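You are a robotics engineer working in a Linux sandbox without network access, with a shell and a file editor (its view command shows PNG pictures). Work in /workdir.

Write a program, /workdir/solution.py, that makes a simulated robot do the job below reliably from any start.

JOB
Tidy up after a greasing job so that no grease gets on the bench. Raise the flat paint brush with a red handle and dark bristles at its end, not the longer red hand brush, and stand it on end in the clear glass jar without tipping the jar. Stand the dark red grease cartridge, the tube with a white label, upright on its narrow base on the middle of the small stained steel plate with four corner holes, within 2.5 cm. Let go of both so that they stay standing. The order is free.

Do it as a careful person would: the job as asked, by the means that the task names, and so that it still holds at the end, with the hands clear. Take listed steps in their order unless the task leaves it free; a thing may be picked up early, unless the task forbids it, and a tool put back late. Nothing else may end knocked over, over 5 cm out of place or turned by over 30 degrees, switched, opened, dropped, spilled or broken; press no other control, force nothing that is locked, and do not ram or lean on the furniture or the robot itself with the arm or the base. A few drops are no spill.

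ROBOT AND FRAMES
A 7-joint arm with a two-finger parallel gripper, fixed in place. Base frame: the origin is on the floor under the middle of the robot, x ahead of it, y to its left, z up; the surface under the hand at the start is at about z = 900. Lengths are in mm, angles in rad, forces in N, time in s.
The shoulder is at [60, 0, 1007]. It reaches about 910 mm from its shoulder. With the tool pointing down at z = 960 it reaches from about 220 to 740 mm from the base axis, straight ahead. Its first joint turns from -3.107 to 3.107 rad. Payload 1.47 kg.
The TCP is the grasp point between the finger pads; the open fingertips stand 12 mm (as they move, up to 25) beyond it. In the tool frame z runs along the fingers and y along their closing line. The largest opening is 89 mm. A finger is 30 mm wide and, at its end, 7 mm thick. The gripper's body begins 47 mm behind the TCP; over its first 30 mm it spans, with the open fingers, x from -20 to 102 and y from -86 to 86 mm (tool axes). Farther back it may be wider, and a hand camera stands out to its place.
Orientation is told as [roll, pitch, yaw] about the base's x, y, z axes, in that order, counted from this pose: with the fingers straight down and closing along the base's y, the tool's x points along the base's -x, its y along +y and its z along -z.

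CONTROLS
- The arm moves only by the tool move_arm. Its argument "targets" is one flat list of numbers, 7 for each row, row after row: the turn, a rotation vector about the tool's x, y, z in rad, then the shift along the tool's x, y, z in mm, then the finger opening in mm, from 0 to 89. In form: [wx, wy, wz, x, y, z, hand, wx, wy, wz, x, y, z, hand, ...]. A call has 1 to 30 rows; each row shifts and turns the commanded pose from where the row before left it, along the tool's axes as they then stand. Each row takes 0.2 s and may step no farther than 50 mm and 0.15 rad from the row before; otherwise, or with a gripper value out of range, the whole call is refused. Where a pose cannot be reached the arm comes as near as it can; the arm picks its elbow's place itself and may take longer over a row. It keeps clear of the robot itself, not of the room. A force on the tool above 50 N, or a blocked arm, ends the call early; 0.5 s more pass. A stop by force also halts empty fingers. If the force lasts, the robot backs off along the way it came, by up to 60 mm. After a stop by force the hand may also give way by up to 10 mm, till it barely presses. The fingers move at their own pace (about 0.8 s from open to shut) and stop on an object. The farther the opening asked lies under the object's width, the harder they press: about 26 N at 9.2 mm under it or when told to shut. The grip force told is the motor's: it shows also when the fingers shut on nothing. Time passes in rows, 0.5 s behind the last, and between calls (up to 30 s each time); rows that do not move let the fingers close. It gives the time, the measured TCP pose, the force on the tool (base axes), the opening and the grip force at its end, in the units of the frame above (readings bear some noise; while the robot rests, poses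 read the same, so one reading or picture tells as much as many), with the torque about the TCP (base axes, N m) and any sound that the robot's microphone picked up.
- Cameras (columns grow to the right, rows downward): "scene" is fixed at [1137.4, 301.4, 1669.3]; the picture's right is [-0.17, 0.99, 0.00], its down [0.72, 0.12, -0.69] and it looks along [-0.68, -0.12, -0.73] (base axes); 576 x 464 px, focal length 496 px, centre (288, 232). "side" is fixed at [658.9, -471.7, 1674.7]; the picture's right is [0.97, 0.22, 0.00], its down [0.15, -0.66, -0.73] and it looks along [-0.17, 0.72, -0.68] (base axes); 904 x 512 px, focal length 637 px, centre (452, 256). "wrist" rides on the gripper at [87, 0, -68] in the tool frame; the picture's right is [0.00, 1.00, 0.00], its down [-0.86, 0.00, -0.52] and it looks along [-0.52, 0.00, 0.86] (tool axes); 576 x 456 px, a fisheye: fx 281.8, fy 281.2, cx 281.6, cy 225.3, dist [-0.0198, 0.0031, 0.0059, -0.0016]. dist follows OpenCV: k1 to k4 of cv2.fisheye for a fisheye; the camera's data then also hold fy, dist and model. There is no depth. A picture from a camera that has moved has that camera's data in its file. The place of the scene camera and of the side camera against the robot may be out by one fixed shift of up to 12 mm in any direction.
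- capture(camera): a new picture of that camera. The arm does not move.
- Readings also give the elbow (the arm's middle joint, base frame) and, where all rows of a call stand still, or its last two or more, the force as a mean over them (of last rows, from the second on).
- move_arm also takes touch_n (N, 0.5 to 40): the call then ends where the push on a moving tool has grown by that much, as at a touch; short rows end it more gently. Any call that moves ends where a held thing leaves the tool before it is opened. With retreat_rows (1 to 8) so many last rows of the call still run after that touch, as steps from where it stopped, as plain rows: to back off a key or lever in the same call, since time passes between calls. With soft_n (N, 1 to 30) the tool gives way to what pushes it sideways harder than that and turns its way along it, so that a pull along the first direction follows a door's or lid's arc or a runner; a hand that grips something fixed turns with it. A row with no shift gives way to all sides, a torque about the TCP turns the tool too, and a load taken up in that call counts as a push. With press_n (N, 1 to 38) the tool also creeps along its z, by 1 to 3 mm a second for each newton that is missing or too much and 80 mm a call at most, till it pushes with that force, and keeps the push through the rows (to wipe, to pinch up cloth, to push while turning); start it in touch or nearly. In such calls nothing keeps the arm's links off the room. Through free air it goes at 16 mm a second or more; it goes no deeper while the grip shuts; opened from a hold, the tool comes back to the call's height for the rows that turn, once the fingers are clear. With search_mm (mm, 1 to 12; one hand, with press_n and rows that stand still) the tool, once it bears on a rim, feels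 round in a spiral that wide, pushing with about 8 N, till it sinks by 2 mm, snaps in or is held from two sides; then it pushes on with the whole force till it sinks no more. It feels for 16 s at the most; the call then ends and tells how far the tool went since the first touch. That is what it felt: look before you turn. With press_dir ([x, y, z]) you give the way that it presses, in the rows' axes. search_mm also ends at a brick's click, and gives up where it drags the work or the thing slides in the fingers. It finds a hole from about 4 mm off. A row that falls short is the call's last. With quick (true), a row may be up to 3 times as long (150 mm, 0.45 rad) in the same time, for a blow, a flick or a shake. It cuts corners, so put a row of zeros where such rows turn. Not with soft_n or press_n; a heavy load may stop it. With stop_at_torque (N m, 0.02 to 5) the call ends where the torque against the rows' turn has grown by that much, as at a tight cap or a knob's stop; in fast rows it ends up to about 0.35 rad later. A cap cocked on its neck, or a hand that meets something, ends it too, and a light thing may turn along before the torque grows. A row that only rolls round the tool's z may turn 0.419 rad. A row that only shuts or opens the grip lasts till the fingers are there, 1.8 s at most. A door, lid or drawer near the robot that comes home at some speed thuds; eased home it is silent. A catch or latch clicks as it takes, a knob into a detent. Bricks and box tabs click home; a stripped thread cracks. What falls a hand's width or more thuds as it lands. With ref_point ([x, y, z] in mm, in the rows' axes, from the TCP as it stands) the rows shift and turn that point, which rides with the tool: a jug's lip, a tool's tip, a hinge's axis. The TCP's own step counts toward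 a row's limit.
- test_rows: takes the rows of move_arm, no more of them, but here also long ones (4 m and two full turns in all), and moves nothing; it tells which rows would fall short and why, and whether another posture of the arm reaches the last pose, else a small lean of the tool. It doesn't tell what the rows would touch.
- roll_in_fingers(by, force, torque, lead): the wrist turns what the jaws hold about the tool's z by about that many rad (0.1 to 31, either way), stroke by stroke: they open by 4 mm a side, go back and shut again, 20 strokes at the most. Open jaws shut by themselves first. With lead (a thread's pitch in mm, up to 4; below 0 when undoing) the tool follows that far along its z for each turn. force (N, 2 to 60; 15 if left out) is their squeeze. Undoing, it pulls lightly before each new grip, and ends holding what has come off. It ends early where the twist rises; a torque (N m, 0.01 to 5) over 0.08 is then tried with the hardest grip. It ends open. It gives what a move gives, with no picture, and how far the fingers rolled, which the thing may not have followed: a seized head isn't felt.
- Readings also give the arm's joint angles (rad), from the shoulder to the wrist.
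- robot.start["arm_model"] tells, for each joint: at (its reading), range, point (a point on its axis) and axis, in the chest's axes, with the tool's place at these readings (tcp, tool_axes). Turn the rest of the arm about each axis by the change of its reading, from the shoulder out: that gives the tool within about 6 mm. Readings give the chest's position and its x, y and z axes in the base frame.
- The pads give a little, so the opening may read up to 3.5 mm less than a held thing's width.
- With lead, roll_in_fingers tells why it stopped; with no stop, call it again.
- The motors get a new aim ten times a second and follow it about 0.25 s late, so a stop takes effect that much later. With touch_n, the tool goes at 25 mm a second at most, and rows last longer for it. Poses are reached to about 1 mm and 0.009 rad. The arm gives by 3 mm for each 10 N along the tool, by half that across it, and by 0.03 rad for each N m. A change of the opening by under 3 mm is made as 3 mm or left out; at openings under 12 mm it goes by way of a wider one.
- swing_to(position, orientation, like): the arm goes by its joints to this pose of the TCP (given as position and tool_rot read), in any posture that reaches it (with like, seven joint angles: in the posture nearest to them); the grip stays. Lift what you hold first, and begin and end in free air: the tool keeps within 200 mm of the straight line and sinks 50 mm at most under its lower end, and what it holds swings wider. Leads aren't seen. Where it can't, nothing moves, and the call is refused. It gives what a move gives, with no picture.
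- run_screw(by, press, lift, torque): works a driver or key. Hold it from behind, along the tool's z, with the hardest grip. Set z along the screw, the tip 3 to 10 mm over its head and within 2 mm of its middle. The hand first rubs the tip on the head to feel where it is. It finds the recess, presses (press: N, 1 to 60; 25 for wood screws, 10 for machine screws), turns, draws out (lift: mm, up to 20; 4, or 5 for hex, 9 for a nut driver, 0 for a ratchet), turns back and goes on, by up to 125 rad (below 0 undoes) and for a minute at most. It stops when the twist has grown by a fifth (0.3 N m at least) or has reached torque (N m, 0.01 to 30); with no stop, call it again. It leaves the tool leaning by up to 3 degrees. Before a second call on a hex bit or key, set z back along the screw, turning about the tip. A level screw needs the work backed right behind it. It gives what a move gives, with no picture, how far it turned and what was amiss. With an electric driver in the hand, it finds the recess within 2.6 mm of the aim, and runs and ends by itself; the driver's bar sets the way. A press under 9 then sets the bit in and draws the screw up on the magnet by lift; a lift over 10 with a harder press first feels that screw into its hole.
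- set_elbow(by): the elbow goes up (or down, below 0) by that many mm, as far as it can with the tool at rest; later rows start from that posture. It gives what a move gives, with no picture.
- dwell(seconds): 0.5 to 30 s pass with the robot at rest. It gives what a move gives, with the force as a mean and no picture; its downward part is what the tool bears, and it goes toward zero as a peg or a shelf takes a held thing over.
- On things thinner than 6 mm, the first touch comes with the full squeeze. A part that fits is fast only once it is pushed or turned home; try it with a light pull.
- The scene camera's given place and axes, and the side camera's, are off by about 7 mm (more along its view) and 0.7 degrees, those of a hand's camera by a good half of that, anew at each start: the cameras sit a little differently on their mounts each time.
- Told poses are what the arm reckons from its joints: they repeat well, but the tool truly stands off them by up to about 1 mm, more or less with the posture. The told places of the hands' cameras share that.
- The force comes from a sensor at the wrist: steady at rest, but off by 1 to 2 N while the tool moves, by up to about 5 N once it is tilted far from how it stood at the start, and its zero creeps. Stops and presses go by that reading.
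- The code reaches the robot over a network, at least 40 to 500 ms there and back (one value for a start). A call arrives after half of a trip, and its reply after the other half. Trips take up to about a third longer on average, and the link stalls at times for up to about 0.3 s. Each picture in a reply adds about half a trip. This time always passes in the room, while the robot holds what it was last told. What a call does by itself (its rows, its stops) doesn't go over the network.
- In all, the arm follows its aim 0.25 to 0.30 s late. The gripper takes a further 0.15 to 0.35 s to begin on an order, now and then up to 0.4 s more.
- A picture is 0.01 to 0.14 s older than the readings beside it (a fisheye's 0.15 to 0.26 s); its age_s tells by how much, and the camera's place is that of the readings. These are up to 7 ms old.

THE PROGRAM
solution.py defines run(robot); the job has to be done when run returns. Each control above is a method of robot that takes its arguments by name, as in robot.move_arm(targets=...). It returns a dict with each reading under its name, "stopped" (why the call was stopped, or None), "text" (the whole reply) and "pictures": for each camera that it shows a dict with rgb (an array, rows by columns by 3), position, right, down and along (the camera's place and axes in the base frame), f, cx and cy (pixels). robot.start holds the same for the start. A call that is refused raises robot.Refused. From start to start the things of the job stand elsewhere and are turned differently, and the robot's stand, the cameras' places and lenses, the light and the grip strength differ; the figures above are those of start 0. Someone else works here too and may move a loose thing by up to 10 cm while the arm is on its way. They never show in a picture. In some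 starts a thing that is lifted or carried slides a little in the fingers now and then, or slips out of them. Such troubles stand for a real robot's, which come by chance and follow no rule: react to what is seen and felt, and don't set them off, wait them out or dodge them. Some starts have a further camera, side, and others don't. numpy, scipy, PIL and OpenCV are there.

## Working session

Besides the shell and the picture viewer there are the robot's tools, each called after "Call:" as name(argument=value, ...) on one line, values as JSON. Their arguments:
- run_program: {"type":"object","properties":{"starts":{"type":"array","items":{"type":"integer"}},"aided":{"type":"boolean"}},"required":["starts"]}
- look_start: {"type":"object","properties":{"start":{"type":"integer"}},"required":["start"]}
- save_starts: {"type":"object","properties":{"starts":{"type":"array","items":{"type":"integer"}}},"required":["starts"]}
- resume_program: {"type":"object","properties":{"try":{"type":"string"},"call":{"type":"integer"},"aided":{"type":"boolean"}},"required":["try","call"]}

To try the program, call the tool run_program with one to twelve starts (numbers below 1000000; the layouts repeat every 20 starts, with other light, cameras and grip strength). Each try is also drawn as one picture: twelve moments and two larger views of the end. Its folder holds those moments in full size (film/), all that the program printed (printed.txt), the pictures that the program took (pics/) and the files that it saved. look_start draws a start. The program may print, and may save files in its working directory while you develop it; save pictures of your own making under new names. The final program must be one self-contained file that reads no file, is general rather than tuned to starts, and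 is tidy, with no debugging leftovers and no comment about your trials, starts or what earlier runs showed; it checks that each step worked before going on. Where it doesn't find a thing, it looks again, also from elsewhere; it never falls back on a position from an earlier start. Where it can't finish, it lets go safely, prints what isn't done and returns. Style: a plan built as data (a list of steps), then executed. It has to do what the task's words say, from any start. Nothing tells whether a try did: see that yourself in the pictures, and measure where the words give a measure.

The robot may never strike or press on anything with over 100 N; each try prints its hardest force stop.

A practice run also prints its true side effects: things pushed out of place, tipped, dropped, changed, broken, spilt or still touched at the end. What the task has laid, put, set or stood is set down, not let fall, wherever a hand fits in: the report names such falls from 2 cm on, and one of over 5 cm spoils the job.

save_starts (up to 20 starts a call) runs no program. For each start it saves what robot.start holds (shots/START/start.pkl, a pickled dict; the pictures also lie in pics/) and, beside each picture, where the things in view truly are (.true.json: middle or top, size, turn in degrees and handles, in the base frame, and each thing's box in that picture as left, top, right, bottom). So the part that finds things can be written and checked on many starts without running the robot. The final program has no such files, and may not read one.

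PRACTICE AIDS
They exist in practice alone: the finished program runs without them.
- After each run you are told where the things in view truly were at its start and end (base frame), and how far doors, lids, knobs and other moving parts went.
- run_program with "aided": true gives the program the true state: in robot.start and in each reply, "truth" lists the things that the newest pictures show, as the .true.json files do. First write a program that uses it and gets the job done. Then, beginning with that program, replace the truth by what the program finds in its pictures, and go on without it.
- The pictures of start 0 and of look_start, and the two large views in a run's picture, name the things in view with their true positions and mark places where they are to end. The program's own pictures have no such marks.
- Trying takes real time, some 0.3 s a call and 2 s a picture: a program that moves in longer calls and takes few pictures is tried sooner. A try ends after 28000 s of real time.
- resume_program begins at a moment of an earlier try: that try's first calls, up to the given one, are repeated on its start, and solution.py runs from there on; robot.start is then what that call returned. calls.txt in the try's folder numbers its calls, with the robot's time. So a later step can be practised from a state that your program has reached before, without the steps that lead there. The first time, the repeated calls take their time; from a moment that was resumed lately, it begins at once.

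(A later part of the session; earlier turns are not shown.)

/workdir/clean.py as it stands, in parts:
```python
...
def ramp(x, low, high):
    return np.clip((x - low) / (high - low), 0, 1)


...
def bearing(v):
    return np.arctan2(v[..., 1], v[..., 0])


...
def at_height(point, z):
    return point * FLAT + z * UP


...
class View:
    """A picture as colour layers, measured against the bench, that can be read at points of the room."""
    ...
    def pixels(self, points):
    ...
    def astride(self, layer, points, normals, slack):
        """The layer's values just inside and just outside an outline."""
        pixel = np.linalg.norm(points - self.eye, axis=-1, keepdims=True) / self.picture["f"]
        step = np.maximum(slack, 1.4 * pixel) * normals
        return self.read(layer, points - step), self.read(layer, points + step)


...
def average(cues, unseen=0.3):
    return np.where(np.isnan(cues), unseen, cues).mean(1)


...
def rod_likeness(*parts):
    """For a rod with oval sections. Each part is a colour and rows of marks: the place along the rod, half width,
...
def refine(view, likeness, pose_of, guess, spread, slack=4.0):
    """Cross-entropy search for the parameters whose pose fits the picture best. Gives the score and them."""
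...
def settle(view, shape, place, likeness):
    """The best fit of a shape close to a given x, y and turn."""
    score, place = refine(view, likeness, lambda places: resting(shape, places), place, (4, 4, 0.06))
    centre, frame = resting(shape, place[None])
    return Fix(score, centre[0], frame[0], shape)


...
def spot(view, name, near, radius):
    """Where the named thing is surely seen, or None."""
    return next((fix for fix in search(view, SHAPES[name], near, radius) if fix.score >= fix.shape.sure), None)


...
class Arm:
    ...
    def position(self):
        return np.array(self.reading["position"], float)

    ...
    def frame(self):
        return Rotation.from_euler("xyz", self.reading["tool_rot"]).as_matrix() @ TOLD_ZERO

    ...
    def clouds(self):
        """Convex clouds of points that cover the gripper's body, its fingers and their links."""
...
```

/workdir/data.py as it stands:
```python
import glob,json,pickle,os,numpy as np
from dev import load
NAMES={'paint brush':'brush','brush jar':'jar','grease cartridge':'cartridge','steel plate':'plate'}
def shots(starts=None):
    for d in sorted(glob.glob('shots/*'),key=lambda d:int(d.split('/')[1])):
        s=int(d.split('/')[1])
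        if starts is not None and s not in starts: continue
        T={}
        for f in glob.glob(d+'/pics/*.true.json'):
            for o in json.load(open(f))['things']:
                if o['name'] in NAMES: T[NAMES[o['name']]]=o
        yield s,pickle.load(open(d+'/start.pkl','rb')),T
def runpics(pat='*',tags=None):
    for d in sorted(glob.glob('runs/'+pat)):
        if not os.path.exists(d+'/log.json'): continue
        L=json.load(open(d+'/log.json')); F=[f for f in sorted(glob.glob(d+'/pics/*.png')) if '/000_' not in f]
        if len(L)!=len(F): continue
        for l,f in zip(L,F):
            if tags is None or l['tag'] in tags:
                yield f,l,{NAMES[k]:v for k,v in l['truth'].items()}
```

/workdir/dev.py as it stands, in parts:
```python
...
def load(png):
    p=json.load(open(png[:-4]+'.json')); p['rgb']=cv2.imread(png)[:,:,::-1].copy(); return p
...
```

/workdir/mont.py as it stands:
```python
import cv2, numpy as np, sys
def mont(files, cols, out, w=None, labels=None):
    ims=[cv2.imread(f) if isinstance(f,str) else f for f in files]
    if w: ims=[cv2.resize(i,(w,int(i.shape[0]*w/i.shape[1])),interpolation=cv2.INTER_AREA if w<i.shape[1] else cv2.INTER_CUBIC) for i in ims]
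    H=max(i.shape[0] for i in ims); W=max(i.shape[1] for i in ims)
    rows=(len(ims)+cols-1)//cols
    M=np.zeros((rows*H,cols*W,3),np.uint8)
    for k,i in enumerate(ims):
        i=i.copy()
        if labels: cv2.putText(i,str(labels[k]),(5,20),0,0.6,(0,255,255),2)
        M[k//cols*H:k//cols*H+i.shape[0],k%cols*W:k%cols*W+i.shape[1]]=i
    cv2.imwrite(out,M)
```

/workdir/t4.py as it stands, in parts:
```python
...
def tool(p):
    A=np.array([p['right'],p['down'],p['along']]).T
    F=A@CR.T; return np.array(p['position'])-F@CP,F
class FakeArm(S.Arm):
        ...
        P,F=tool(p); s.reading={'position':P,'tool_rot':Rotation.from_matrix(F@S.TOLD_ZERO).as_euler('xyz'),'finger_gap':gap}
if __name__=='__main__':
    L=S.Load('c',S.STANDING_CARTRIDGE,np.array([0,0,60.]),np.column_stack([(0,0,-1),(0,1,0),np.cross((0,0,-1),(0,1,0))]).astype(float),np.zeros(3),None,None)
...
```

Call:
run_program(starts=[20,21,22,23,24,25], aided=true)

```text
start 20: the program ran to its end; ended at 251 s after 119 calls; force stops 0; side effects: none; picture: runs/013_start20/film.png
truly, at the start (base frame, mm): paint brush middle [739.0, 15.0, 908.0], turned -107.0 degrees; brush jar middle [556.0, 231.0, 945.0], turned -72.0 degrees; grease cartridge middle [462.0, 446.0, 995.0], turned -124.0 degrees; steel plate middle [361.0, 357.0, 902.0], turned -148.0 degrees
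truly, at the end (base frame, mm): paint brush middle [558.0, 258.0, 1014.0], turned -89.0 degrees; brush jar middle [557.0, 233.0, 945.0], turned -72.0 degrees; grease cartridge middle [362.0, 360.0, 1000.0], turned -121.0 degrees; steel plate middle [361.0, 357.0, 902.0], turned -148.0 degrees; test key middle [770.0, 261.0, 930.0], slid to -0.0 (shut 0.0, open 2.0)
truly, parts that move: test key slides from 0 (shut) to 2 (open) mm: -0 at the start, -0 to -0 on the way, -0 at the end; flux remover bottle trigger turns from 0 (shut) to 20 (open) degrees: -0 at the start, -0 to -0 on the way, -0 at the end
CASE AC
the cartridge is at [466. 445. 995.] (match 0.70)
the plate is at [363. 361. 905.] (match 0.81)
   L0.67 0,0,0.00setback: stopped in row 2: the held thing left the tool; the commanded pose is now the measured one
the cartridge is at [467. 439. 995.] (match 0.74)
the plate is at [365. 362. 905.] (match 0.80)
   L0.67 0,0,0.00setback: the cartridge slipped out
the cartridge is at [466. 440. 995.] (match 0.73)
the plate is at [364. 362. 905.] (match 0.79)
   L0.67 0,0,0.00   L0.63 -17,0,-0.00   beside None
   L0.65 -19,-1,0.01   L0.65 -20,-2,0.01   foot True 0.4 elbow 1300.0
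the cartridge stands 4 mm from the middle of the plate (0.88 0.70)
the jar is at [560. 235. 945.] (match 0.95)
the brush is at [744.  17. 908.] (match 0.86)
   L0.68 0,0,0.00setback: stopped in row 4: the held thing left the tool; the commanded pose is now the measured one
the jar is at [559. 234. 945.] (match 0.97)
the brush is at [733.  23. 908.] (match 0.85)
   L0.66 0,0,0.00   L0.69 -1,-0,0.08   beside 0.83
   L0.68 -0,-0,0.06   L0.67 -1,-1,0.06   L0.69 -0,-1,0.05   foot True 9.6 elbow 1278.1
   in jar 0.9 4
the brush stands in the jar
the cartridge stands 7 mm from the middle of the plate (0.87 0.72)
   in jar 0.9 4
the brush stands in the jar
both stand as they should

start 21: the program ran to its end; ended at 1163 s after 572 calls; force stops 0; side effects: none; picture: runs/013_start21/film.png
truly, at the start (base frame, mm): paint brush middle [683.0, 115.0, 908.0], turned -176.0 degrees; brush jar middle [543.0, 211.0, 945.0], turned -10.0 degrees; grease cartridge middle [254.0, 465.0, 995.0], turned 160.0 degrees; steel plate middle [346.0, 388.0, 902.0], turned 37.0 degrees
truly, at the end (base frame, mm): paint brush middle [683.0, 115.0, 908.0], turned -176.0 degrees; brush jar middle [543.0, 211.0, 945.0], turned -10.0 degrees; grease cartridge middle [344.0, 387.0, 1000.0], turned 152.0 degrees; steel plate middle [346.0, 388.0, 902.0], turned 37.0 degrees
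truly, parts that move: servo horn turns from -70 (shut) to 70 (open) degrees: 22 at the start, 22 to 22 on the way, 22 at the end; sweep key slides from 0 (shut) to 2 (open) mm: -0 at the start, -0 to -0 on the way, -0 at the end; servo dial turns from 0 (shut) to 120 (open) degrees: 0 at the start, 0 to 0 on the way, 0 at the end; servo tester switch slides from 0 (shut) to 10 (open) mm: 0 at the start, 0 to 0 on the way, 0 at the end; test key slides from 0 (shut) to 2 (open) mm: -0 at the start, -0 to -0 on the way, -0 at the end; flux remover bottle trigger turns from 0 (shut) to 20 (open) degrees: -0 at the start, -0 to -0 on the way, -0 at the end
 brush is not between the fingers
the brush is not between the fingers
setback: the fingers did not get round the brush
the cartridge stands 4 mm from the middle of the plate (0.70 0.68)
   in jar 0.3 37
   in jar 0.28 32
   in jar 0.39 36
   in jar 0.28 28
setback: the brush is not seen standing in the jar
the jar is at [549. 214. 945.] (match 0.91)
the brush is at [686. 115. 908.] (match 0.65)
the brush is not between the fingers
the brush is not between the fingers
the brush is not between the fingers
the brush is not between the fingers
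the brush is not between the fingers
setback: the fingers did not get round the brush
the jar is at [548. 214. 945.] (match 0.65)
the brush is at [686. 116. 908.] (match 0.64)
the brush is not between the fingers
the brush is not between the fingers
the brush is not between the fingers
the brush is not between the fingers
the brush is not between the fingers
setback: the fingers did not get round the brush
the jar is at [548. 214. 945.] (match 0.70)
the brush is at [686. 116. 908.] (match 0.64)
the brush is not between the fingers
the brush is not between the fingers
the brush is not between the fingers
the brush is not between the fingers
the brush is not between the fingers
setback: the fingers did not get round the brush
the jar is at [548. 215. 945.] (match 0.69)
the brush is at [686. 116. 908.] (match 0.64)
the brush is not between the fingers
the brush is not between the fingers
the brush is not between the fingers
the brush is not between the fingers
the brush is not between the fingers
setback: the fingers did not get round the brush
the jar is at [548. 214. 945.] (match 0.73)
the brush is at [687. 115. 908.] (match 0.65)
the brush is at [686. 116. 908.] (match 0.64)
the brush is not between the fingers
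the brush is not between the fingers
the brush is not between the fingers
the brush is not between the fingers
setback: the fingers did not get round the brush
the jar is at [548. 214. 945.] (match 0.68)
the brush is at [686. 115. 908.] (match 0.64)
the brush is not between the fingers
the brush is not between the fingers
the brush is not between the fingers
the brush is not between the fingers
the brush is not between the fingers
setback: the fingers did not get round the brush
the cartridge stands 3 mm from the middle of the plate (0.69 0.62)
   in jar 0.3 36
   in jar 0.29 32
   in jar 0.41 31
   in jar 0.28 28
setback: the brush is not seen standing in the jar
not done: stand the paint brush in the glass jar

start 22: the program ran to its end; ended at 391 s after 176 calls; force stops 0; side effects: none; picture: runs/013_start22/film.png
truly, at the start (base frame, mm): paint brush middle [655.0, 110.0, 908.0], turned 157.0 degrees; brush jar middle [450.0, 180.0, 945.0], turned 74.0 degrees; grease cartridge middle [244.0, 402.0, 995.0], turned 62.0 degrees; steel plate middle [255.0, 522.0, 902.0], turned 130.0 degrees; hand brush middle [543.0, 416.0, 939.0], turned -45.0 degrees
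truly, at the end (base frame, mm): paint brush middle [448.0, 205.0, 1014.0], turned -88.0 degrees; brush jar middle [449.0, 181.0, 945.0], turned 73.0 degrees; grease cartridge middle [252.0, 522.0, 1000.0], turned 66.0 degrees; steel plate middle [255.0, 522.0, 902.0], turned 130.0 degrees
truly, parts that move: servo horn turns from -70 (shut) to 70 (open) degrees: 22 at the start, 22 to 22 on the way, 22 at the end; sweep key slides from 0 (shut) to 2 (open) mm: -0 at the start, -0 to -0 on the way, -0 at the end; servo dial turns from 0 (shut) to 120 (open) degrees: 0 at the start, 0 to 0 on the way, 0 at the end; servo tester switch slides from 0 (shut) to 10 (open) mm: 0 at the start, 0 to 0 on the way, 0 at the end; test key slides from 0 (shut) to 2 (open) mm: -0 at the start, -0 to -0 on the way, -0 at the end; flux remover bottle trigger turns from 0 (shut) to 20 (open) degrees: -0 at the start, -0 to -0 on the way, -0 at the end
CASE PJ
the cartridge is at [243. 402. 995.] (match 0.80)
the plate is at [250. 523. 905.] (match 0.75)
   L0.62 0,0,0.00   L0.65 -0,0,-0.01   beside 0.71
   L0.70 -1,0,-0.01   L0.70 -1,0,-0.00   foot True 4.7 elbow 1269.1
the cartridge stands 4 mm from the middle of the plate (0.88 0.59)
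the jar is at [446. 181. 945.] (match 0.80)
the brush is at [653. 111. 908.] (match 0.80)
   L0.70 0,0,0.00setback: stopped in row 4: the held thing left the tool; the commanded pose is now the measured one
the jar is at [446. 180. 945.] (match 0.80)
the brush is at [652. 112. 908.] (match 0.82)
   L0.70 0,0,0.00   L0.67 1,-0,-0.00   beside None
   L0.63 6,-0,-0.03the jar is not under the brush
   L0.65 5,-1,-0.01   beside None
setback: the brush did not get to the jar
the jar is at [447. 181. 945.] (match 0.77)
the brush is at [649. 114. 908.] (match 0.82)
   L0.70 0,0,0.00setback: stopped in row 6: the held thing left the tool; the commanded pose is now the measured one
the jar is at [447. 180. 945.] (match 0.79)
the brush is at [654. 110. 908.] (match 0.82)
   L0.70 0,0,0.00   L0.64 2,-1,-0.00   beside None
   L0.65 3,-1,-0.04   L0.65 3,-1,-0.02the jar is not under the brush
   L0.64 2,-1,0.00   beside None
setback: the brush did not get to the jar
the jar is at [447. 179. 945.] (match 0.79)
the brush is at [652. 112. 908.] (match 0.85)
   L0.72 0,0,0.00   L0.61 3,-1,0.01   beside None
   L0.63 4,0,0.01   L0.62 4,-0,0.00   L0.64 4,0,0.00   foot True 3.4 elbow 1303.1
   in jar 0.95 15
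the brush stands in the jar
the cartridge stands 4 mm from the middle of the plate (0.87 0.57)
   in jar 0.95 14
the brush stands in the jar
both stand as they should

start 23: the program ran to its end; ended at 219 s after 96 calls; force stops 0; side effects: none; picture: runs/013_start23/film.png
truly, at the start (base frame, mm): paint brush middle [698.0, 48.0, 908.0], turned -41.0 degrees; brush jar middle [571.0, 288.0, 945.0], turned 75.0 degrees; grease cartridge middle [242.0, 540.0, 995.0], turned -161.0 degrees; steel plate middle [368.0, 354.0, 902.0], turned 152.0 degrees
truly, at the end (base frame, mm): paint brush middle [567.0, 318.0, 1014.0], turned -83.0 degrees; brush jar middle [568.0, 295.0, 945.0], turned 77.0 degrees; grease cartridge middle [363.0, 358.0, 1000.0], turned 177.0 degrees; steel plate middle [368.0, 354.0, 902.0], turned 152.0 degrees; test key middle [770.0, 261.0, 930.0], slid to -0.0 (shut 0.0, open 2.0); hand brush middle [578.0, 451.0, 939.0], turned -45.0 degrees; fuse tester middle [792.0, 283.0, 916.0], turned -45.0 degrees; spare fuse middle [838.0, 195.0, 918.0], turned -45.0 degrees; spare fuse middle [870.0, 163.0, 918.0], turned -45.0 degrees
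truly, parts that move: servo horn turns from -70 (shut) to 70 (open) degrees: 22 at the start, 22 to 22 on the way, 22 at the end; sweep key slides from 0 (shut) to 2 (open) mm: -0 at the start, -0 to -0 on the way, -0 at the end; servo dial turns from 0 (shut) to 120 (open) degrees: 0 at the start, 0 to 0 on the way, 0 at the end; servo tester switch slides from 0 (shut) to 10 (open) mm: 0 at the start, 0 to 0 on the way, 0 at the end; test key slides from 0 (shut) to 2 (open) mm: -0 at the start, -0 to -0 on the way, -0 at the end; flux remover bottle trigger turns from 0 (shut) to 20 (open) degrees: -0 at the start, -0 to -0 on the way, -0 at the end
CASE QK
the cartridge is at [238. 542. 995.] (match 0.76)
the plate is at [363. 356. 905.] (match 0.79)
   L0.65 0,0,0.00   L0.67 -0,-0,-0.01   beside 0.85
   L0.72 -1,-1,0.00the plate is not under the cartridge
   L0.68 -1,-1,-0.00   beside 0.69
   L0.71 -2,-1,0.01   L0.69 -1,-1,0.01   foot True 3.5 elbow 1301.0
the cartridge stands 9 mm from the middle of the plate (0.86 0.69)
the jar is at [566. 294. 945.] (match 0.99)
the brush is at [695.  55. 908.] (match 0.82)
   L0.69 0,0,0.00   L0.77 -0,0,-0.00   beside 0.88
   L0.72 1,0,-0.02the jar is not under the brush
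   L0.75 0,0,-0.01   beside 0.8
   L0.74 1,0,-0.01   L0.72 1,0,-0.02the jar is not under the brush
   L0.76 1,0,-0.01   beside 0.85
   L0.72 1,0,-0.02   L0.72 1,0,-0.03   L0.74 1,1,-0.02   foot True 6.3 elbow 1246.3
   in jar 0.85 20
the brush stands in the jar
the cartridge stands 9 mm from the middle of the plate (0.88 0.70)
   in jar 0.85 20
the brush stands in the jar
both stand as they should

start 24: the program ran to its end; ended at 220 s after 104 calls; force stops 0; side effects: none; picture: runs/013_start24/film.png
truly, at the start (base frame, mm): paint brush middle [640.0, 38.0, 908.0], turned -76.0 degrees; brush jar middle [480.0, 220.0, 945.0], turned 53.0 degrees; grease cartridge middle [104.0, 557.0, 995.0], turned -24.0 degrees; steel plate middle [255.0, 401.0, 902.0], turned -121.0 degrees; drive gear middle [321.0, 675.0, 907.0], turned -45.0 degrees
truly, at the end (base frame, mm): paint brush middle [481.0, 244.0, 1014.0], turned -88.0 degrees; brush jar middle [480.0, 220.0, 945.0], turned 53.0 degrees; grease cartridge middle [260.0, 399.0, 1000.0], turned -46.0 degrees; steel plate middle [255.0, 401.0, 902.0], turned -121.0 degrees; test key middle [735.0, 226.0, 930.0], slid to -0.0 (shut 0.0, open 2.0); hand brush middle [543.0, 416.0, 939.0], turned -45.0 degrees
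truly, parts that move: test key slides from 0 (shut) to 2 (open) mm: -0 at the start, -0 to -0 on the way, -0 at the end; flux remover bottle trigger turns from 0 (shut) to 20 (open) degrees: -0 at the start, -0 to -0 on the way, -0 at the end; servo horn turns from -70 (shut) to 70 (open) degrees: 22 at the start, 22 to 22 on the way, 22 at the end; sweep key slides from 0 (shut) to 2 (open) mm: -0 at the start, -0 to -0 on the way, -0 at the end; servo dial turns from 0 (shut) to 120 (open) degrees: 0 at the start, 0 to 0 on the way, 0 at the end; servo tester switch slides from 0 (shut) to 10 (open) mm: 0 at the start, 0 to 0 on the way, 0 at the end
CASE EG
the cartridge is at [109. 550. 995.] (match 0.79)
the plate is at [261. 397. 905.] (match 0.78)
   L0.65 0,0,0.00   L0.67 -1,0,-0.01   beside 0.82
   L0.70 -2,-1,0.01   L0.71 -2,-1,0.01   foot True 3.3 elbow 1302.9
the cartridge stands 3 mm from the middle of the plate (0.87 0.71)
the jar is at [481. 215. 945.] (match 0.91)
the brush is at [637.  34. 908.] (match 0.83)
   L0.69 0,0,0.00   L0.77 1,-1,0.00   beside 0.88
   L0.74 2,-1,-0.03   L0.74 1,-1,-0.02   L0.75 2,-2,-0.02   foot True 10.0 elbow 1296.0
   in jar 0.91 7
the brush stands in the jar
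the cartridge stands 5 mm from the middle of the plate (0.88 0.71)
   in jar 0.9 6
the brush stands in the jar
both stand as they should

start 25: the program ran to its end; ended at 300 s after 130 calls; force stops 0; side effects: none; picture: runs/013_start25/film.png
truly, at the start (base frame, mm): paint brush middle [704.0, 46.0, 908.0], turned 80.0 degrees; brush jar middle [534.0, 292.0, 945.0], turned -7.0 degrees; grease cartridge middle [295.0, 596.0, 995.0], turned 38.0 degrees; steel plate middle [356.0, 348.0, 902.0], turned 151.0 degrees; hand brush middle [579.0, 451.0, 939.0], turned -45.0 degrees
truly, at the end (base frame, mm): paint brush middle [528.0, 323.0, 1014.0], turned -82.0 degrees; brush jar middle [531.0, 300.0, 945.0], turned -15.0 degrees; grease cartridge middle [353.0, 353.0, 1000.0], turned 23.0 degrees; steel plate middle [356.0, 348.0, 902.0], turned 151.0 degrees; test key middle [770.0, 261.0, 930.0], slid to -0.0 (shut 0.0, open 2.0); hand brush middle [579.0, 451.0, 939.0], turned -45.0 degrees; fuse tester middle [792.0, 283.0, 916.0], turned -45.0 degrees; spare fuse middle [838.0, 194.0, 918.0], turned -45.0 degrees
truly, parts that move: servo horn turns from -70 (shut) to 70 (open) degrees: 22 at the start, 22 to 22 on the way, 22 at the end; sweep key slides from 0 (shut) to 2 (open) mm: -0 at the start, -0 to -0 on the way, -0 at the end; servo dial turns from 0 (shut) to 120 (open) degrees: 0 at the start, 0 to 0 on the way, 0 at the end; servo tester switch slides from 0 (shut) to 10 (open) mm: 0 at the start, 0 to 0 on the way, 0 at the end; output key slides from 0 (shut) to 2 (open) mm: -0 at the start, -0 to -0 on the way, -0 at the end; supply switch slides from 0 (shut) to 10 (open) mm: -0 at the start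, -0 to -0 on the way, -0 at the end; test key slides from 0 (shut) to 2 (open) mm: -0 at the start, -0 to -0 on the way, -0 at the end; flux remover bottle trigger turns from 0 (shut) to 20 (open) degrees: -0 at the start, -0 to -0 on the way, -0 at the end
CASE SR
the cartridge is at [294. 597. 995.] (match 0.74)
the plate is at [353. 353. 905.] (match 0.83)
the cartridge is at [295. 596. 995.] (match 0.73)
   L0.65 0,0,0.00   L0.60 -23,-0,0.01   L0.71 -47,-1,0.01   beside 0.67
setback: injected
the cartridge is at [291. 583. 995.] (match 0.75)
the plate is at [353. 353. 905.] (match 0.87)
the cartridge is at [291. 582. 995.] (match 0.73)
   L0.66 0,0,0.00   L0.67 -1,-0,-0.00   beside 0.67
   L0.71 -2,-1,0.01   L0.70 -2,-1,0.01   foot True 3.2 elbow 1302.9
the cartridge stands 8 mm from the middle of the plate (0.87 0.71)
the jar is at [532. 296. 945.] (match 0.99)
the brush is at [703.  48. 908.] (match 0.92)
   L0.69 0,0,0.00   L0.75 -0,0,-0.00   beside 0.77
setback: injected
the jar is at [532. 298. 945.] (match 0.99)
the brush is at [708.  48. 908.] (match 0.93)
   L0.70 0,0,0.00   L0.77 -0,-0,0.03   beside 0.76
   L0.73 1,-1,0.04   L0.74 -0,-0,0.04   L0.75 -0,-0,0.04   foot True 10.0 elbow 1269.0
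   in jar 0.91 18
the brush stands in the jar
the cartridge stands 8 mm from the middle of the plate (0.87 0.71)
   in jar 0.91 17
the brush stands in the jar
both stand as they should
```

```bash
cd /workdir && head -30 runs/013_start21/printed.txt | cut -c1-150; python3 -c "
from mont import mont
import glob,json
from t4 import *
F=sorted(glob.glob(f'runs/013_start21/pics/*wrist.png'))
Z=[tool(load(f))[0] for f in F[:40]]
print([(f[-13:-10],z.round().tolist()) for f,z in list(zip(F,Z))])
"
```

```text
CASE BD
the cartridge is at [250. 476. 995.] (match 0.73)
the plate is at [347. 395. 905.] (match 0.68)
   L0.64 0,0,0.00setback: stopped in row 6: the held thing left the tool; the commanded pose is now the measured one
the cartridge is at [238. 460. 995.] (match 0.74)
the plate is at [347. 396. 905.] (match 0.71)
   L0.64 0,0,0.00   L0.68 0,0,-0.02   beside 0.83
   L0.70 -1,-1,0.00   L0.70 -2,-1,0.00   foot True 3.2 elbow 1298.0
the cartridge stands 3 mm from the middle of the plate (0.71 0.66)
the jar is at [547. 214. 945.] (match 0.83)
the brush is at [686. 117. 908.] (match 0.64)
the brush is not between the fingers
the brush is not between the fingers
the brush is not between the fingers
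the brush is not between the fingers
the brush is not between the fingers
setback: the fingers did not get round the brush
the jar is at [549. 215. 945.] (match 0.64)
the brush is at [685. 114. 908.] (match 0.64)
the brush is not between the fingers
the brush is not between the fingers
the brush is not between the fingers
the brush is not between the fingers
the brush is not between the fingers
setback: the fingers did not get round the brush
the jar is at [548. 214. 945.] (match 0.76)
the brush is at [686. 116. 908.] (match 0.64)
the brush is not between the fingers
the brush is not between the fingers
the brush is not between the fingers
[('000', [308.0, 253.0, 1258.0]), ('003', [320.0, 315.0, 1190.0]), ('005', [344.0, 345.0, 1190.0]), ('009', [250.0, 476.0, 1139.0]), ('013', [256.0, 473.0, 1055.0]), ('016', [256.0, 473.0, 1055.0]), ('027', [321.0, 297.0, 1189.0]), ('029', [325.0, 362.0, 1190.0]), ('033', [238.0, 460.0, 1140.0]), ('037', [245.0, 459.0, 1055.0]), ('040', [245.0, 459.0, 1055.0]), ('044', [245.0, 460.0, 1072.0]), ('051', [348.0, 396.0, 1072.0]), ('057', [350.0, 397.0, 1060.0]), ('063', [383.0, 212.0, 1190.0]), ('066', [511.0, 208.0, 1189.0]), ('068', [662.0, 99.0, 1190.0]), ('072', [712.0, 117.0, 1023.0]), ('077', [725.0, 118.0, 924.0]), ('081', [714.0, 116.0, 1023.0]), ('086', [725.0, 119.0, 925.0]), ('089', [713.0, 117.0, 1023.0]), ('094', [726.0, 117.0, 925.0]), ('097', [713.0, 116.0, 1022.0]), ('102', [726.0, 115.0, 924.0]), ('105', [714.0, 114.0, 1023.0]), ('110', [725.0, 116.0, 925.0]), ('116', [511.0, 197.0, 1189.0]), ('118', [651.0, 105.0, 1189.0]), ('122', [713.0, 114.0, 1021.0]), ('127', [727.0, 116.0, 926.0]), ('130', [713.0, 114.0, 1024.0]), ('135', [725.0, 119.0, 925.0]), ('138', [713.0, 117.0, 1022.0]), ('143', [725.0, 116.0, 924.0]), ('146',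 [714.0, 113.0, 1023.0]), ('151', [725.0, 116.0, 925.0]), ('154', [713.0, 113.0, 1023.0]), ('159', [726.0, 118.0, 925.0]), ('164', [512.0, 198.0, 1190.0])]
```

```bash
cd /workdir && python3 -c "
from mont import mont
d='runs/013_start21/pics/'
N=['066','068','072','077']
mont([d+n+'_wrist.png' for n in N],2,'view/a.png',576,labels=N)
"
```

```text
(no output)
```

View /workdir/view/a.png

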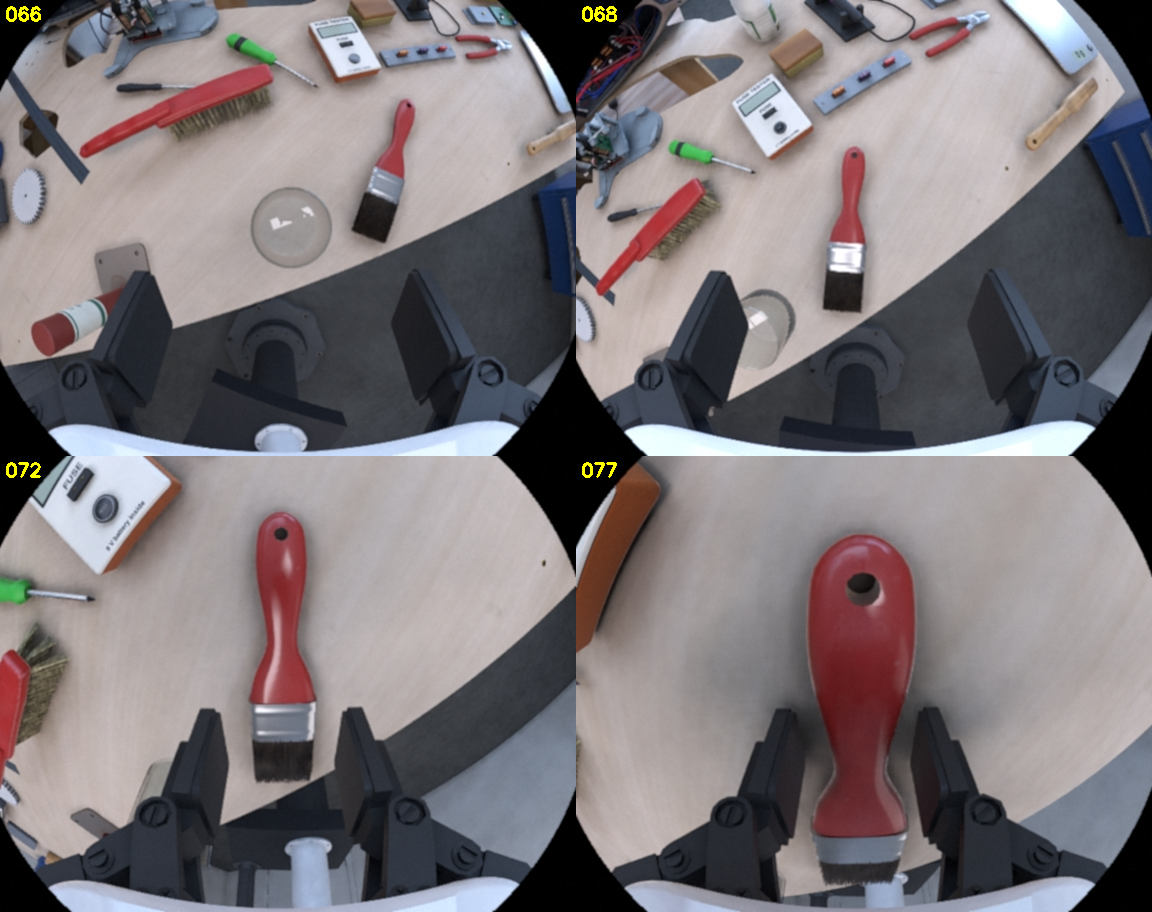

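```bash
cd /workdir && cp clean.py solution.py && cat > t6.py <<'E'
from t4 import *
d='runs/013_start21/pics/'
for a,b in (('072','077'),('081','086')):
    p=load(d+a+'_wrist.png'); v=S.View(p,FakeArm(p,44).clouds())
    f=S.spot(v,'brush',np.array([686,117,908.]),130); print(f.score,f.centre,S.bearing(f.frame[:,0]))
    p=load(d+b+'_wrist.png'); v=S.View(p,FakeArm(p,44).clouds())
    n=S.settle(v,f.shape,S.at_height(f.centre,S.bearing(f.frame[:,0])),S.handle_likeness); print('  ',n.score,n.centre,S.bearing(n.frame[:,0]))
p=load(d+'068_wrist.png'); v=S.View(p,FakeArm(p,89).clouds())
f=S.spot(v,'brush',np.array([686,117,908.]),130); print(f.score,f.centre)
for part in (S.HANDLE,S.FERRULE,S.BRISTLES): print(S.rod_likeness(part)(v,f.centre[None],f.frame[None],2.))
import cv2
cv2.imwrite('view/a.png',np.hstack([np.nan_to_num(v.layers[k])*255 for k in (S.RED,S.DARK)]))
E
python3 t6.py; cat shots/21/pics/000_wrist.json | head -c 600
```

```text
0.6928468942642212 [690.37076926 114.63760671 908.5       ] -3.0542384460017296
   0.6135014891624451 [679.11975287 116.55370599 908.5       ] -3.110234488628427
0.679072916507721 [690.79528121 117.80216053 908.5       ] -3.0642530494357683
   0.6232786774635315 [679.01407329 117.05564452 908.5       ] -3.1262292426146336
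0.641370952129364 [685.607355  117.1613387 908.5      ]
[0.43492872]
[0.7304542]
[0.83045644]
{"position": [221.6, 252.5, 1325.5], "right": [-0.0026, 1.0, -0.0005], "down": [0.856, 0.0025, 0.5169], "along": [0.5169, 0.0009, -0.856], "f": 281.8, "cx": 281.6, "cy": 225.3, "fy": 281.2, "dist": [-0.0198, 0.0031, 0.0059, -0.0016], "model": "fisheye", "age_s": 0.183}[ WARN:0@8.036] global loadsave.cpp:1063 imwrite_ Unsupported depth image for selected encoder is fallbacked to CV_8U.
```

```bash
cd /workdir && python3 -c "
from mont import mont
import cv2
N=[0,3,8,13,21,22,25,27,30,33,36,39]
mont([cv2.imread(f'shots/{n}/pics/000_wrist.png')[180:] for n in N],3,'view/a.png',480,labels=N)
"
```

```text
(no output)
```

View /workdir/view/a.png

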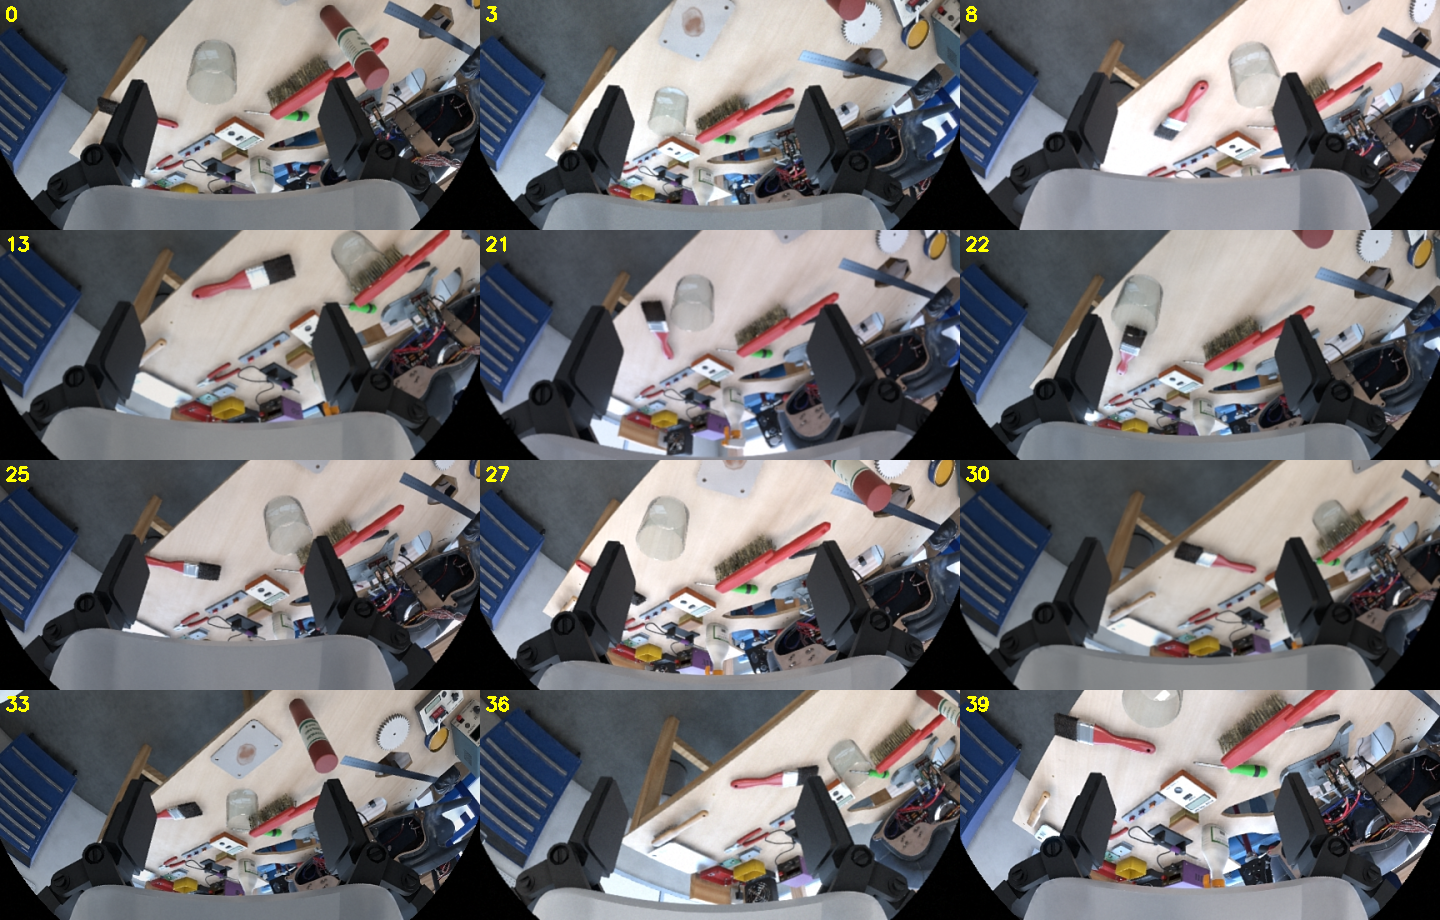

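```bash
cd /workdir && cat > t7.py <<'E'
from t4 import *
from data import shots
import cv2
from mont import mont
R=[];ims=[]
for s,st,T in shots():
    p=st['pictures']['wrist']; arm=S.Arm.__new__(S.Arm); arm.reading=st
    R.append([*(arm.frame.T@(np.array(p['position'])-arm.position)),p['f'],p['cx'],p['cy'],st['finger_gap']])
print(np.mean(R,0).round(1),np.std(R,0).round(2))
for f in ('runs/011_start49/pics/010_wrist.png','runs/012_start55/pics/047_wrist.png'):
    p=load(f); arm=FakeArm(p,89); v=S.View(p); K=4
    im=cv2.resize(np.clip(255*(p['rgb'][:,:,::-1]/255.)**0.6,0,255).astype(np.uint8),None,fx=K,fy=K,interpolation=cv2.INTER_CUBIC)
    for sd in (-1,1):
        for y in (44.5,51.5):
            P=np.array([(15,sd*y,-25),(15,sd*y,12),(-15,sd*y,12),(-15,sd*y,-25)],float)
            Q=np.concatenate([np.linspace(a,b,10) for a,b in zip(P,np.roll(P,-1,0))])
            uv=(v.pixels(arm.position+Q@arm.frame.T)+0.5)*K
            cv2.polylines(im,[uv.astype(np.int32)],True,(0,255,0) if y<50 else (0,0,255),1)
    ims+= [im[250*K:430*K,40*K:210*K],im[250*K:430*K,360*K:530*K]]
mont(ims,2,'view/a.png',600)
E
python3 t7.py
```

```text
[ 86.6  -0.  -67.  281.8 281.6 225.3  88.8] [0.31 0.29 0.18 0.   0.   0.   0.07]
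```

View /workdir/view/a.png

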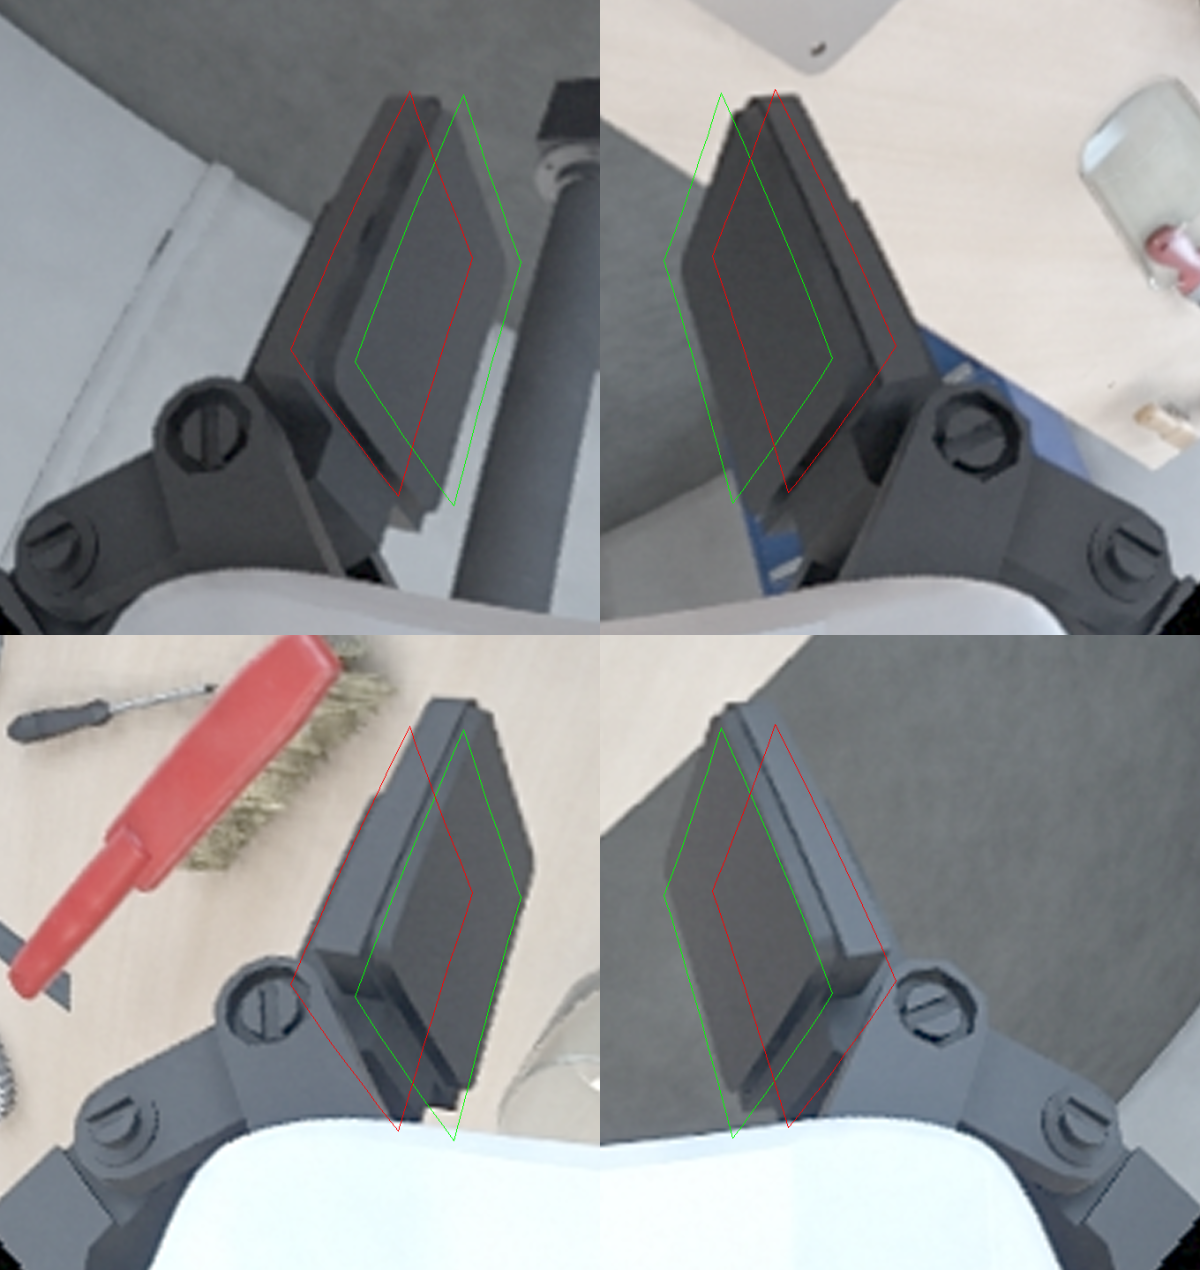

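```bash
cd /workdir && cat > cal.py <<'E'
from t4 import *
import glob,pickle,os
from data import shots
G=44.4
def edges(q):
    # start, end, outward normal
    return [((12,G+q[0],11.5+q[1]),(-12,G+q[0],11.5+q[1]),(0,-0.7,0.7)),
            ((-15,G+q[2],8),(-15,G+q[2],-20),(-0.7,-0.7,0)),
            ((15,G+3,12+q[3]),(15,G+7,12+q[3]),(0.7,0,0.7)),
            ((15,G+8+q[4],10),(15,G+10+q[5],-20),(0,1,0))]
def model(q):
    P=[];N=[]
    for a,b,n in edges(q):
        for sd in (-1,1):
            for p in np.linspace(a,b,6): P.append(p*(1,sd,1)); N.append(np.multiply(n,(1,sd,1)))
    return np.array(P),np.array(N)
def like(M):
    P,N=M
    def f(view,centre,frame,slack):
        i,o=view.astride(S.LIGHT,centre[:,None]+P@frame.T,N@frame.T,slack/4)
        return S.average(S.ramp(o-i,0.02,0.5),0)
    return f
def fit(v,arm,M,g=(0,0,0),sp=4):
    return S.refine(v,like(M),lambda d:(arm.position-d@arm.frame.T,arm.frame),g,(sp,)*3,slack=2*sp)
def runlooks(d,k=5):
    out=[]
    for f in sorted(glob.glob(d+'/pics/*wrist.png'))[:22]:
        p=load(f); arm=FakeArm(p,89)
        if '000_' in f or (abs(arm.position[2]-1190)<3 and p['along'][2]<-0.99): out.append((f,p,arm))
    return out[:k]
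if __name__=='__main__':
    M=model(np.zeros(6))
    for d in sorted(glob.glob('runs/01[1-3]*')):
        r=[fit(S.View(p),arm,M) for f,p,arm in runlooks(d)]
        print(d[5:],' | '.join(f"{s:.2f} "+' '.join(f'{x:.1f}' for x in e) for s,e in r))
E
time python3 cal.py
```

```text
011_start49 0.83 -2.1 0.1 3.4 | 0.51 -1.9 -0.1 3.4 | 0.55 -1.9 -0.1 3.2 | 0.48 -2.4 -0.1 3.6 | 0.77 -2.2 -0.0 3.7
011_start50 0.85 -0.9 2.0 -5.7 | 0.64 -1.1 1.6 -5.7 | 0.65 -1.0 1.7 -7.1 | 0.54 -1.3 1.6 -5.7 | 0.82 -1.2 1.8 -6.7
011_start51 0.89 1.7 -2.6 -1.5 | 0.59 1.8 -2.6 -2.1 | 0.82 1.9 -2.8 -2.7 | 0.52 1.5 -2.8 -1.6 | 0.60 1.2 -2.8 -2.3
011_start52 0.77 0.5 3.1 3.5 | 0.55 -0.2 2.9 3.5 | 0.39 -0.2 2.8 3.5 | 0.32 -3.3 3.3 3.4 | 0.59 -0.2 2.8 3.5
011_start65 0.82 0.4 -0.8 -6.4 | 0.37 0.4 -0.9 -5.9 | 0.73 0.5 -0.9 -6.2 | 0.76 0.8 -0.9 -6.4 | 0.37 -0.1 -0.9 -5.7
011_start67 0.86 3.7 -0.8 -6.0 | 0.65 3.6 -1.0 -5.8 | 0.71 3.6 -1.1 -6.1 | 0.42 2.3 -0.9 -6.0 | 0.51 3.5 -1.0 -5.6
012_start53 0.80 -2.3 -0.3 3.6 | 0.44 -2.2 -0.6 3.2 | 0.33 0.9 -2.2 0.4 | 0.33 -3.3 -0.4 3.7 | 0.78 -2.2 -0.6 3.7
012_start54 0.90 -1.0 5.6 -1.1 | 0.68 -1.4 5.6 -0.7 | 0.56 -0.3 5.3 -1.3 | 0.56 -1.3 5.6 -1.0 | 0.56 -1.1 5.4 -1.5
012_start55 0.80 1.2 -0.9 -5.8 | 0.51 -1.0 -0.1 -4.1 | 0.56 1.2 -1.1 -6.3 | 0.49 0.1 -1.1 -5.9 | 0.60 0.9 -1.1 -5.6
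012_start56 0.84 5.0 -0.6 -0.4 | 0.36 4.6 -0.7 -0.6 | 0.56 4.6 -0.9 -0.7 | 0.34 3.8 -0.7 -0.2 | 0.73 4.8 -0.8 -0.5
012_start57 0.76 -0.8 -0.4 3.4 | 0.44 -1.2 -0.8 3.6 | 0.34 -0.9 -0.8 3.4 | 0.45 -2.4 -0.7 3.4 | 0.49 -1.0 -0.9 3.2
012_start58 0.80 2.9 -1.6 -2.6 | 0.53 3.0 -2.0 -3.8 | 0.51 3.0 -2.0 -3.5 | 0.46 2.7 -2.0 -3.0 | 0.63 2.7 -2.0 -3.5
012_start59 0.85 5.4 -0.9 -2.0 | 0.77 5.7 -1.2 -1.5 | 0.78 5.7 -1.0 -2.5 | 0.53 4.8 -1.0 -1.8 | 0.60 5.1 -1.1 -2.1
013_start20 0.84 0.8 -0.0 -7.8 | 0.76 0.3 -0.2 -7.9 | 0.46 0.3 -0.1 -7.4 | 0.74 0.8 -0.1 -8.4 | 0.45 1.0 -0.2 -8.7
013_start21 0.54 -4.7 5.3 2.9 | 0.32 -4.8 -4.4 2.0 | 0.41 -5.5 -4.2 2.9 | 0.32 -5.2 -4.1 2.6 | 0.44 -6.7 -3.5 3.9
013_start22 0.84 1.4 1.4 2.0 | 0.38 1.7 1.1 1.6 | 0.70 1.8 1.2 1.3 | 0.68 1.4 1.1 1.6 | 0.52 1.1 1.2 2.0
013_start23 0.78 2.5 5.2 -2.4 | 0.53 2.6 5.0 -2.1 | 0.40 2.4 5.0 -1.8 | 0.32 1.7 5.0 -1.8 | 0.66 2.7 4.8 -1.8
013_start24 0.91 2.9 -5.7 -0.8 | 0.49 2.8 -5.3 -1.7 | 0.37 2.4 -5.3 -1.6 | 0.48 2.5 -5.6 -1.3 | 0.50 2.6 -5.8 -1.5
013_start25 0.83 2.5 5.6 -7.0 | 0.78 2.8 5.4 -6.6 | 0.44 1.4 5.6 -6.9 | 0.77 2.6 5.5 -6.3 | 0.77 2.8 5.4 -7.5
real	0m9.310s
user	0m8.554s
sys	0m0.848s
```

```bash
cd /workdir && cat > cal2.py <<'E'
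from cal import *
from itertools import product
from scipy.optimize import minimize
GRID=np.array(list(product(np.arange(-14,14.1,2),repeat=3)))
def fit2(vs,M):
    L=like(M)
    r=sum(L(v,arm.position-GRID@arm.frame.T,arm.frame,8.) for v,arm in vs)
    g=GRID[r.argmax()]
    def LL(_,d,__,sl): return np.mean([L(v,arm.position-d@arm.frame.T,arm.frame,sl) for v,arm in vs],0)
    return S.refine(None,LL,lambda d:(d,None),g,(1.5,)*3)
if __name__=='__main__':
    D=[]
    for s,st,T in shots():
        arm=S.Arm.__new__(S.Arm); arm.reading=st; D.append([(S.View(st['pictures']['wrist']),arm)])
    for d in sorted(glob.glob('runs/01[0-2]*')): D.append([(S.View(p),arm) for f,p,arm in runlooks(d,3)])
    q=np.zeros(6)
    for it in range(4):
        M=model(q); R=[fit2(vs,M) for vs in D]; E=np.array([e for s,e in R])
        print(it,q.round(2),'score',np.mean([s for s,e in R]).round(3),np.min([s for s,e in R]).round(2),'mean',E.mean(0).round(2),'sd',E.std(0).round(2),'max',abs(E).max(0).round(1))
        E0=E-E.mean(0)*(it>0)*0
        def cost(q):
            L=like(model(q)); return -np.mean([L(v,(arm.position-e@arm.frame.T)[None],arm.frame,2.)[0] for vs,e in zip(D,E0) for v,arm in vs])
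        q=minimize(cost,q,method='Powell',options=dict(xtol=.05,maxiter=2),bounds=[(-3,3)]*6).x
    print(np.c_[np.arange(40),[s for s,e in R[:40]],E[:40]].round(1)[[0,3,8,21,22,30,36]])
E
time python3 cal2.py
```

```text
0 [0. 0. 0. 0. 0. 0.] score 0.755 0.51 mean [-0.    0.52  0.04] sd [3.35 2.31 5.03] max [12.1  6.4 11.2]
1 [ 0.11  0.11  0.62  0.01 -0.15 -0.69] score 0.825 0.56 mean [-0.04  0.48  0.05] sd [3.36 2.28 5.03] max [12.3  6.3 11.3]
2 [ 0.13  0.14  0.62  0.01 -0.13 -0.69] score 0.825 0.56 mean [-0.03  0.48  0.04] sd [3.36 2.28 5.03] max [12.3  6.3 11.3]
3 [ 0.14  0.15  0.62 -0.   -0.13 -0.69] score 0.825 0.56 mean [-0.03  0.48  0.03] sd [3.36 2.28 5.03] max [12.3  6.3 11.3]
[[  0.    0.9   0.3  -1.5  -1.8]
 [  3.    0.9   3.5   1.1   1. ]
 [  8.    0.9   1.4   0.2  -8.1]
 [ 21.    0.8 -12.3   0.2   9.7]
 [ 22.    0.9   1.6   1.    1.8]
 [ 30.    0.9  -1.2   1.3  -0.4]
 [ 36.    0.8   0.6   2.9   4.3]]
real	0m53.626s
user	0m35.004s
sys	0m19.461s
```

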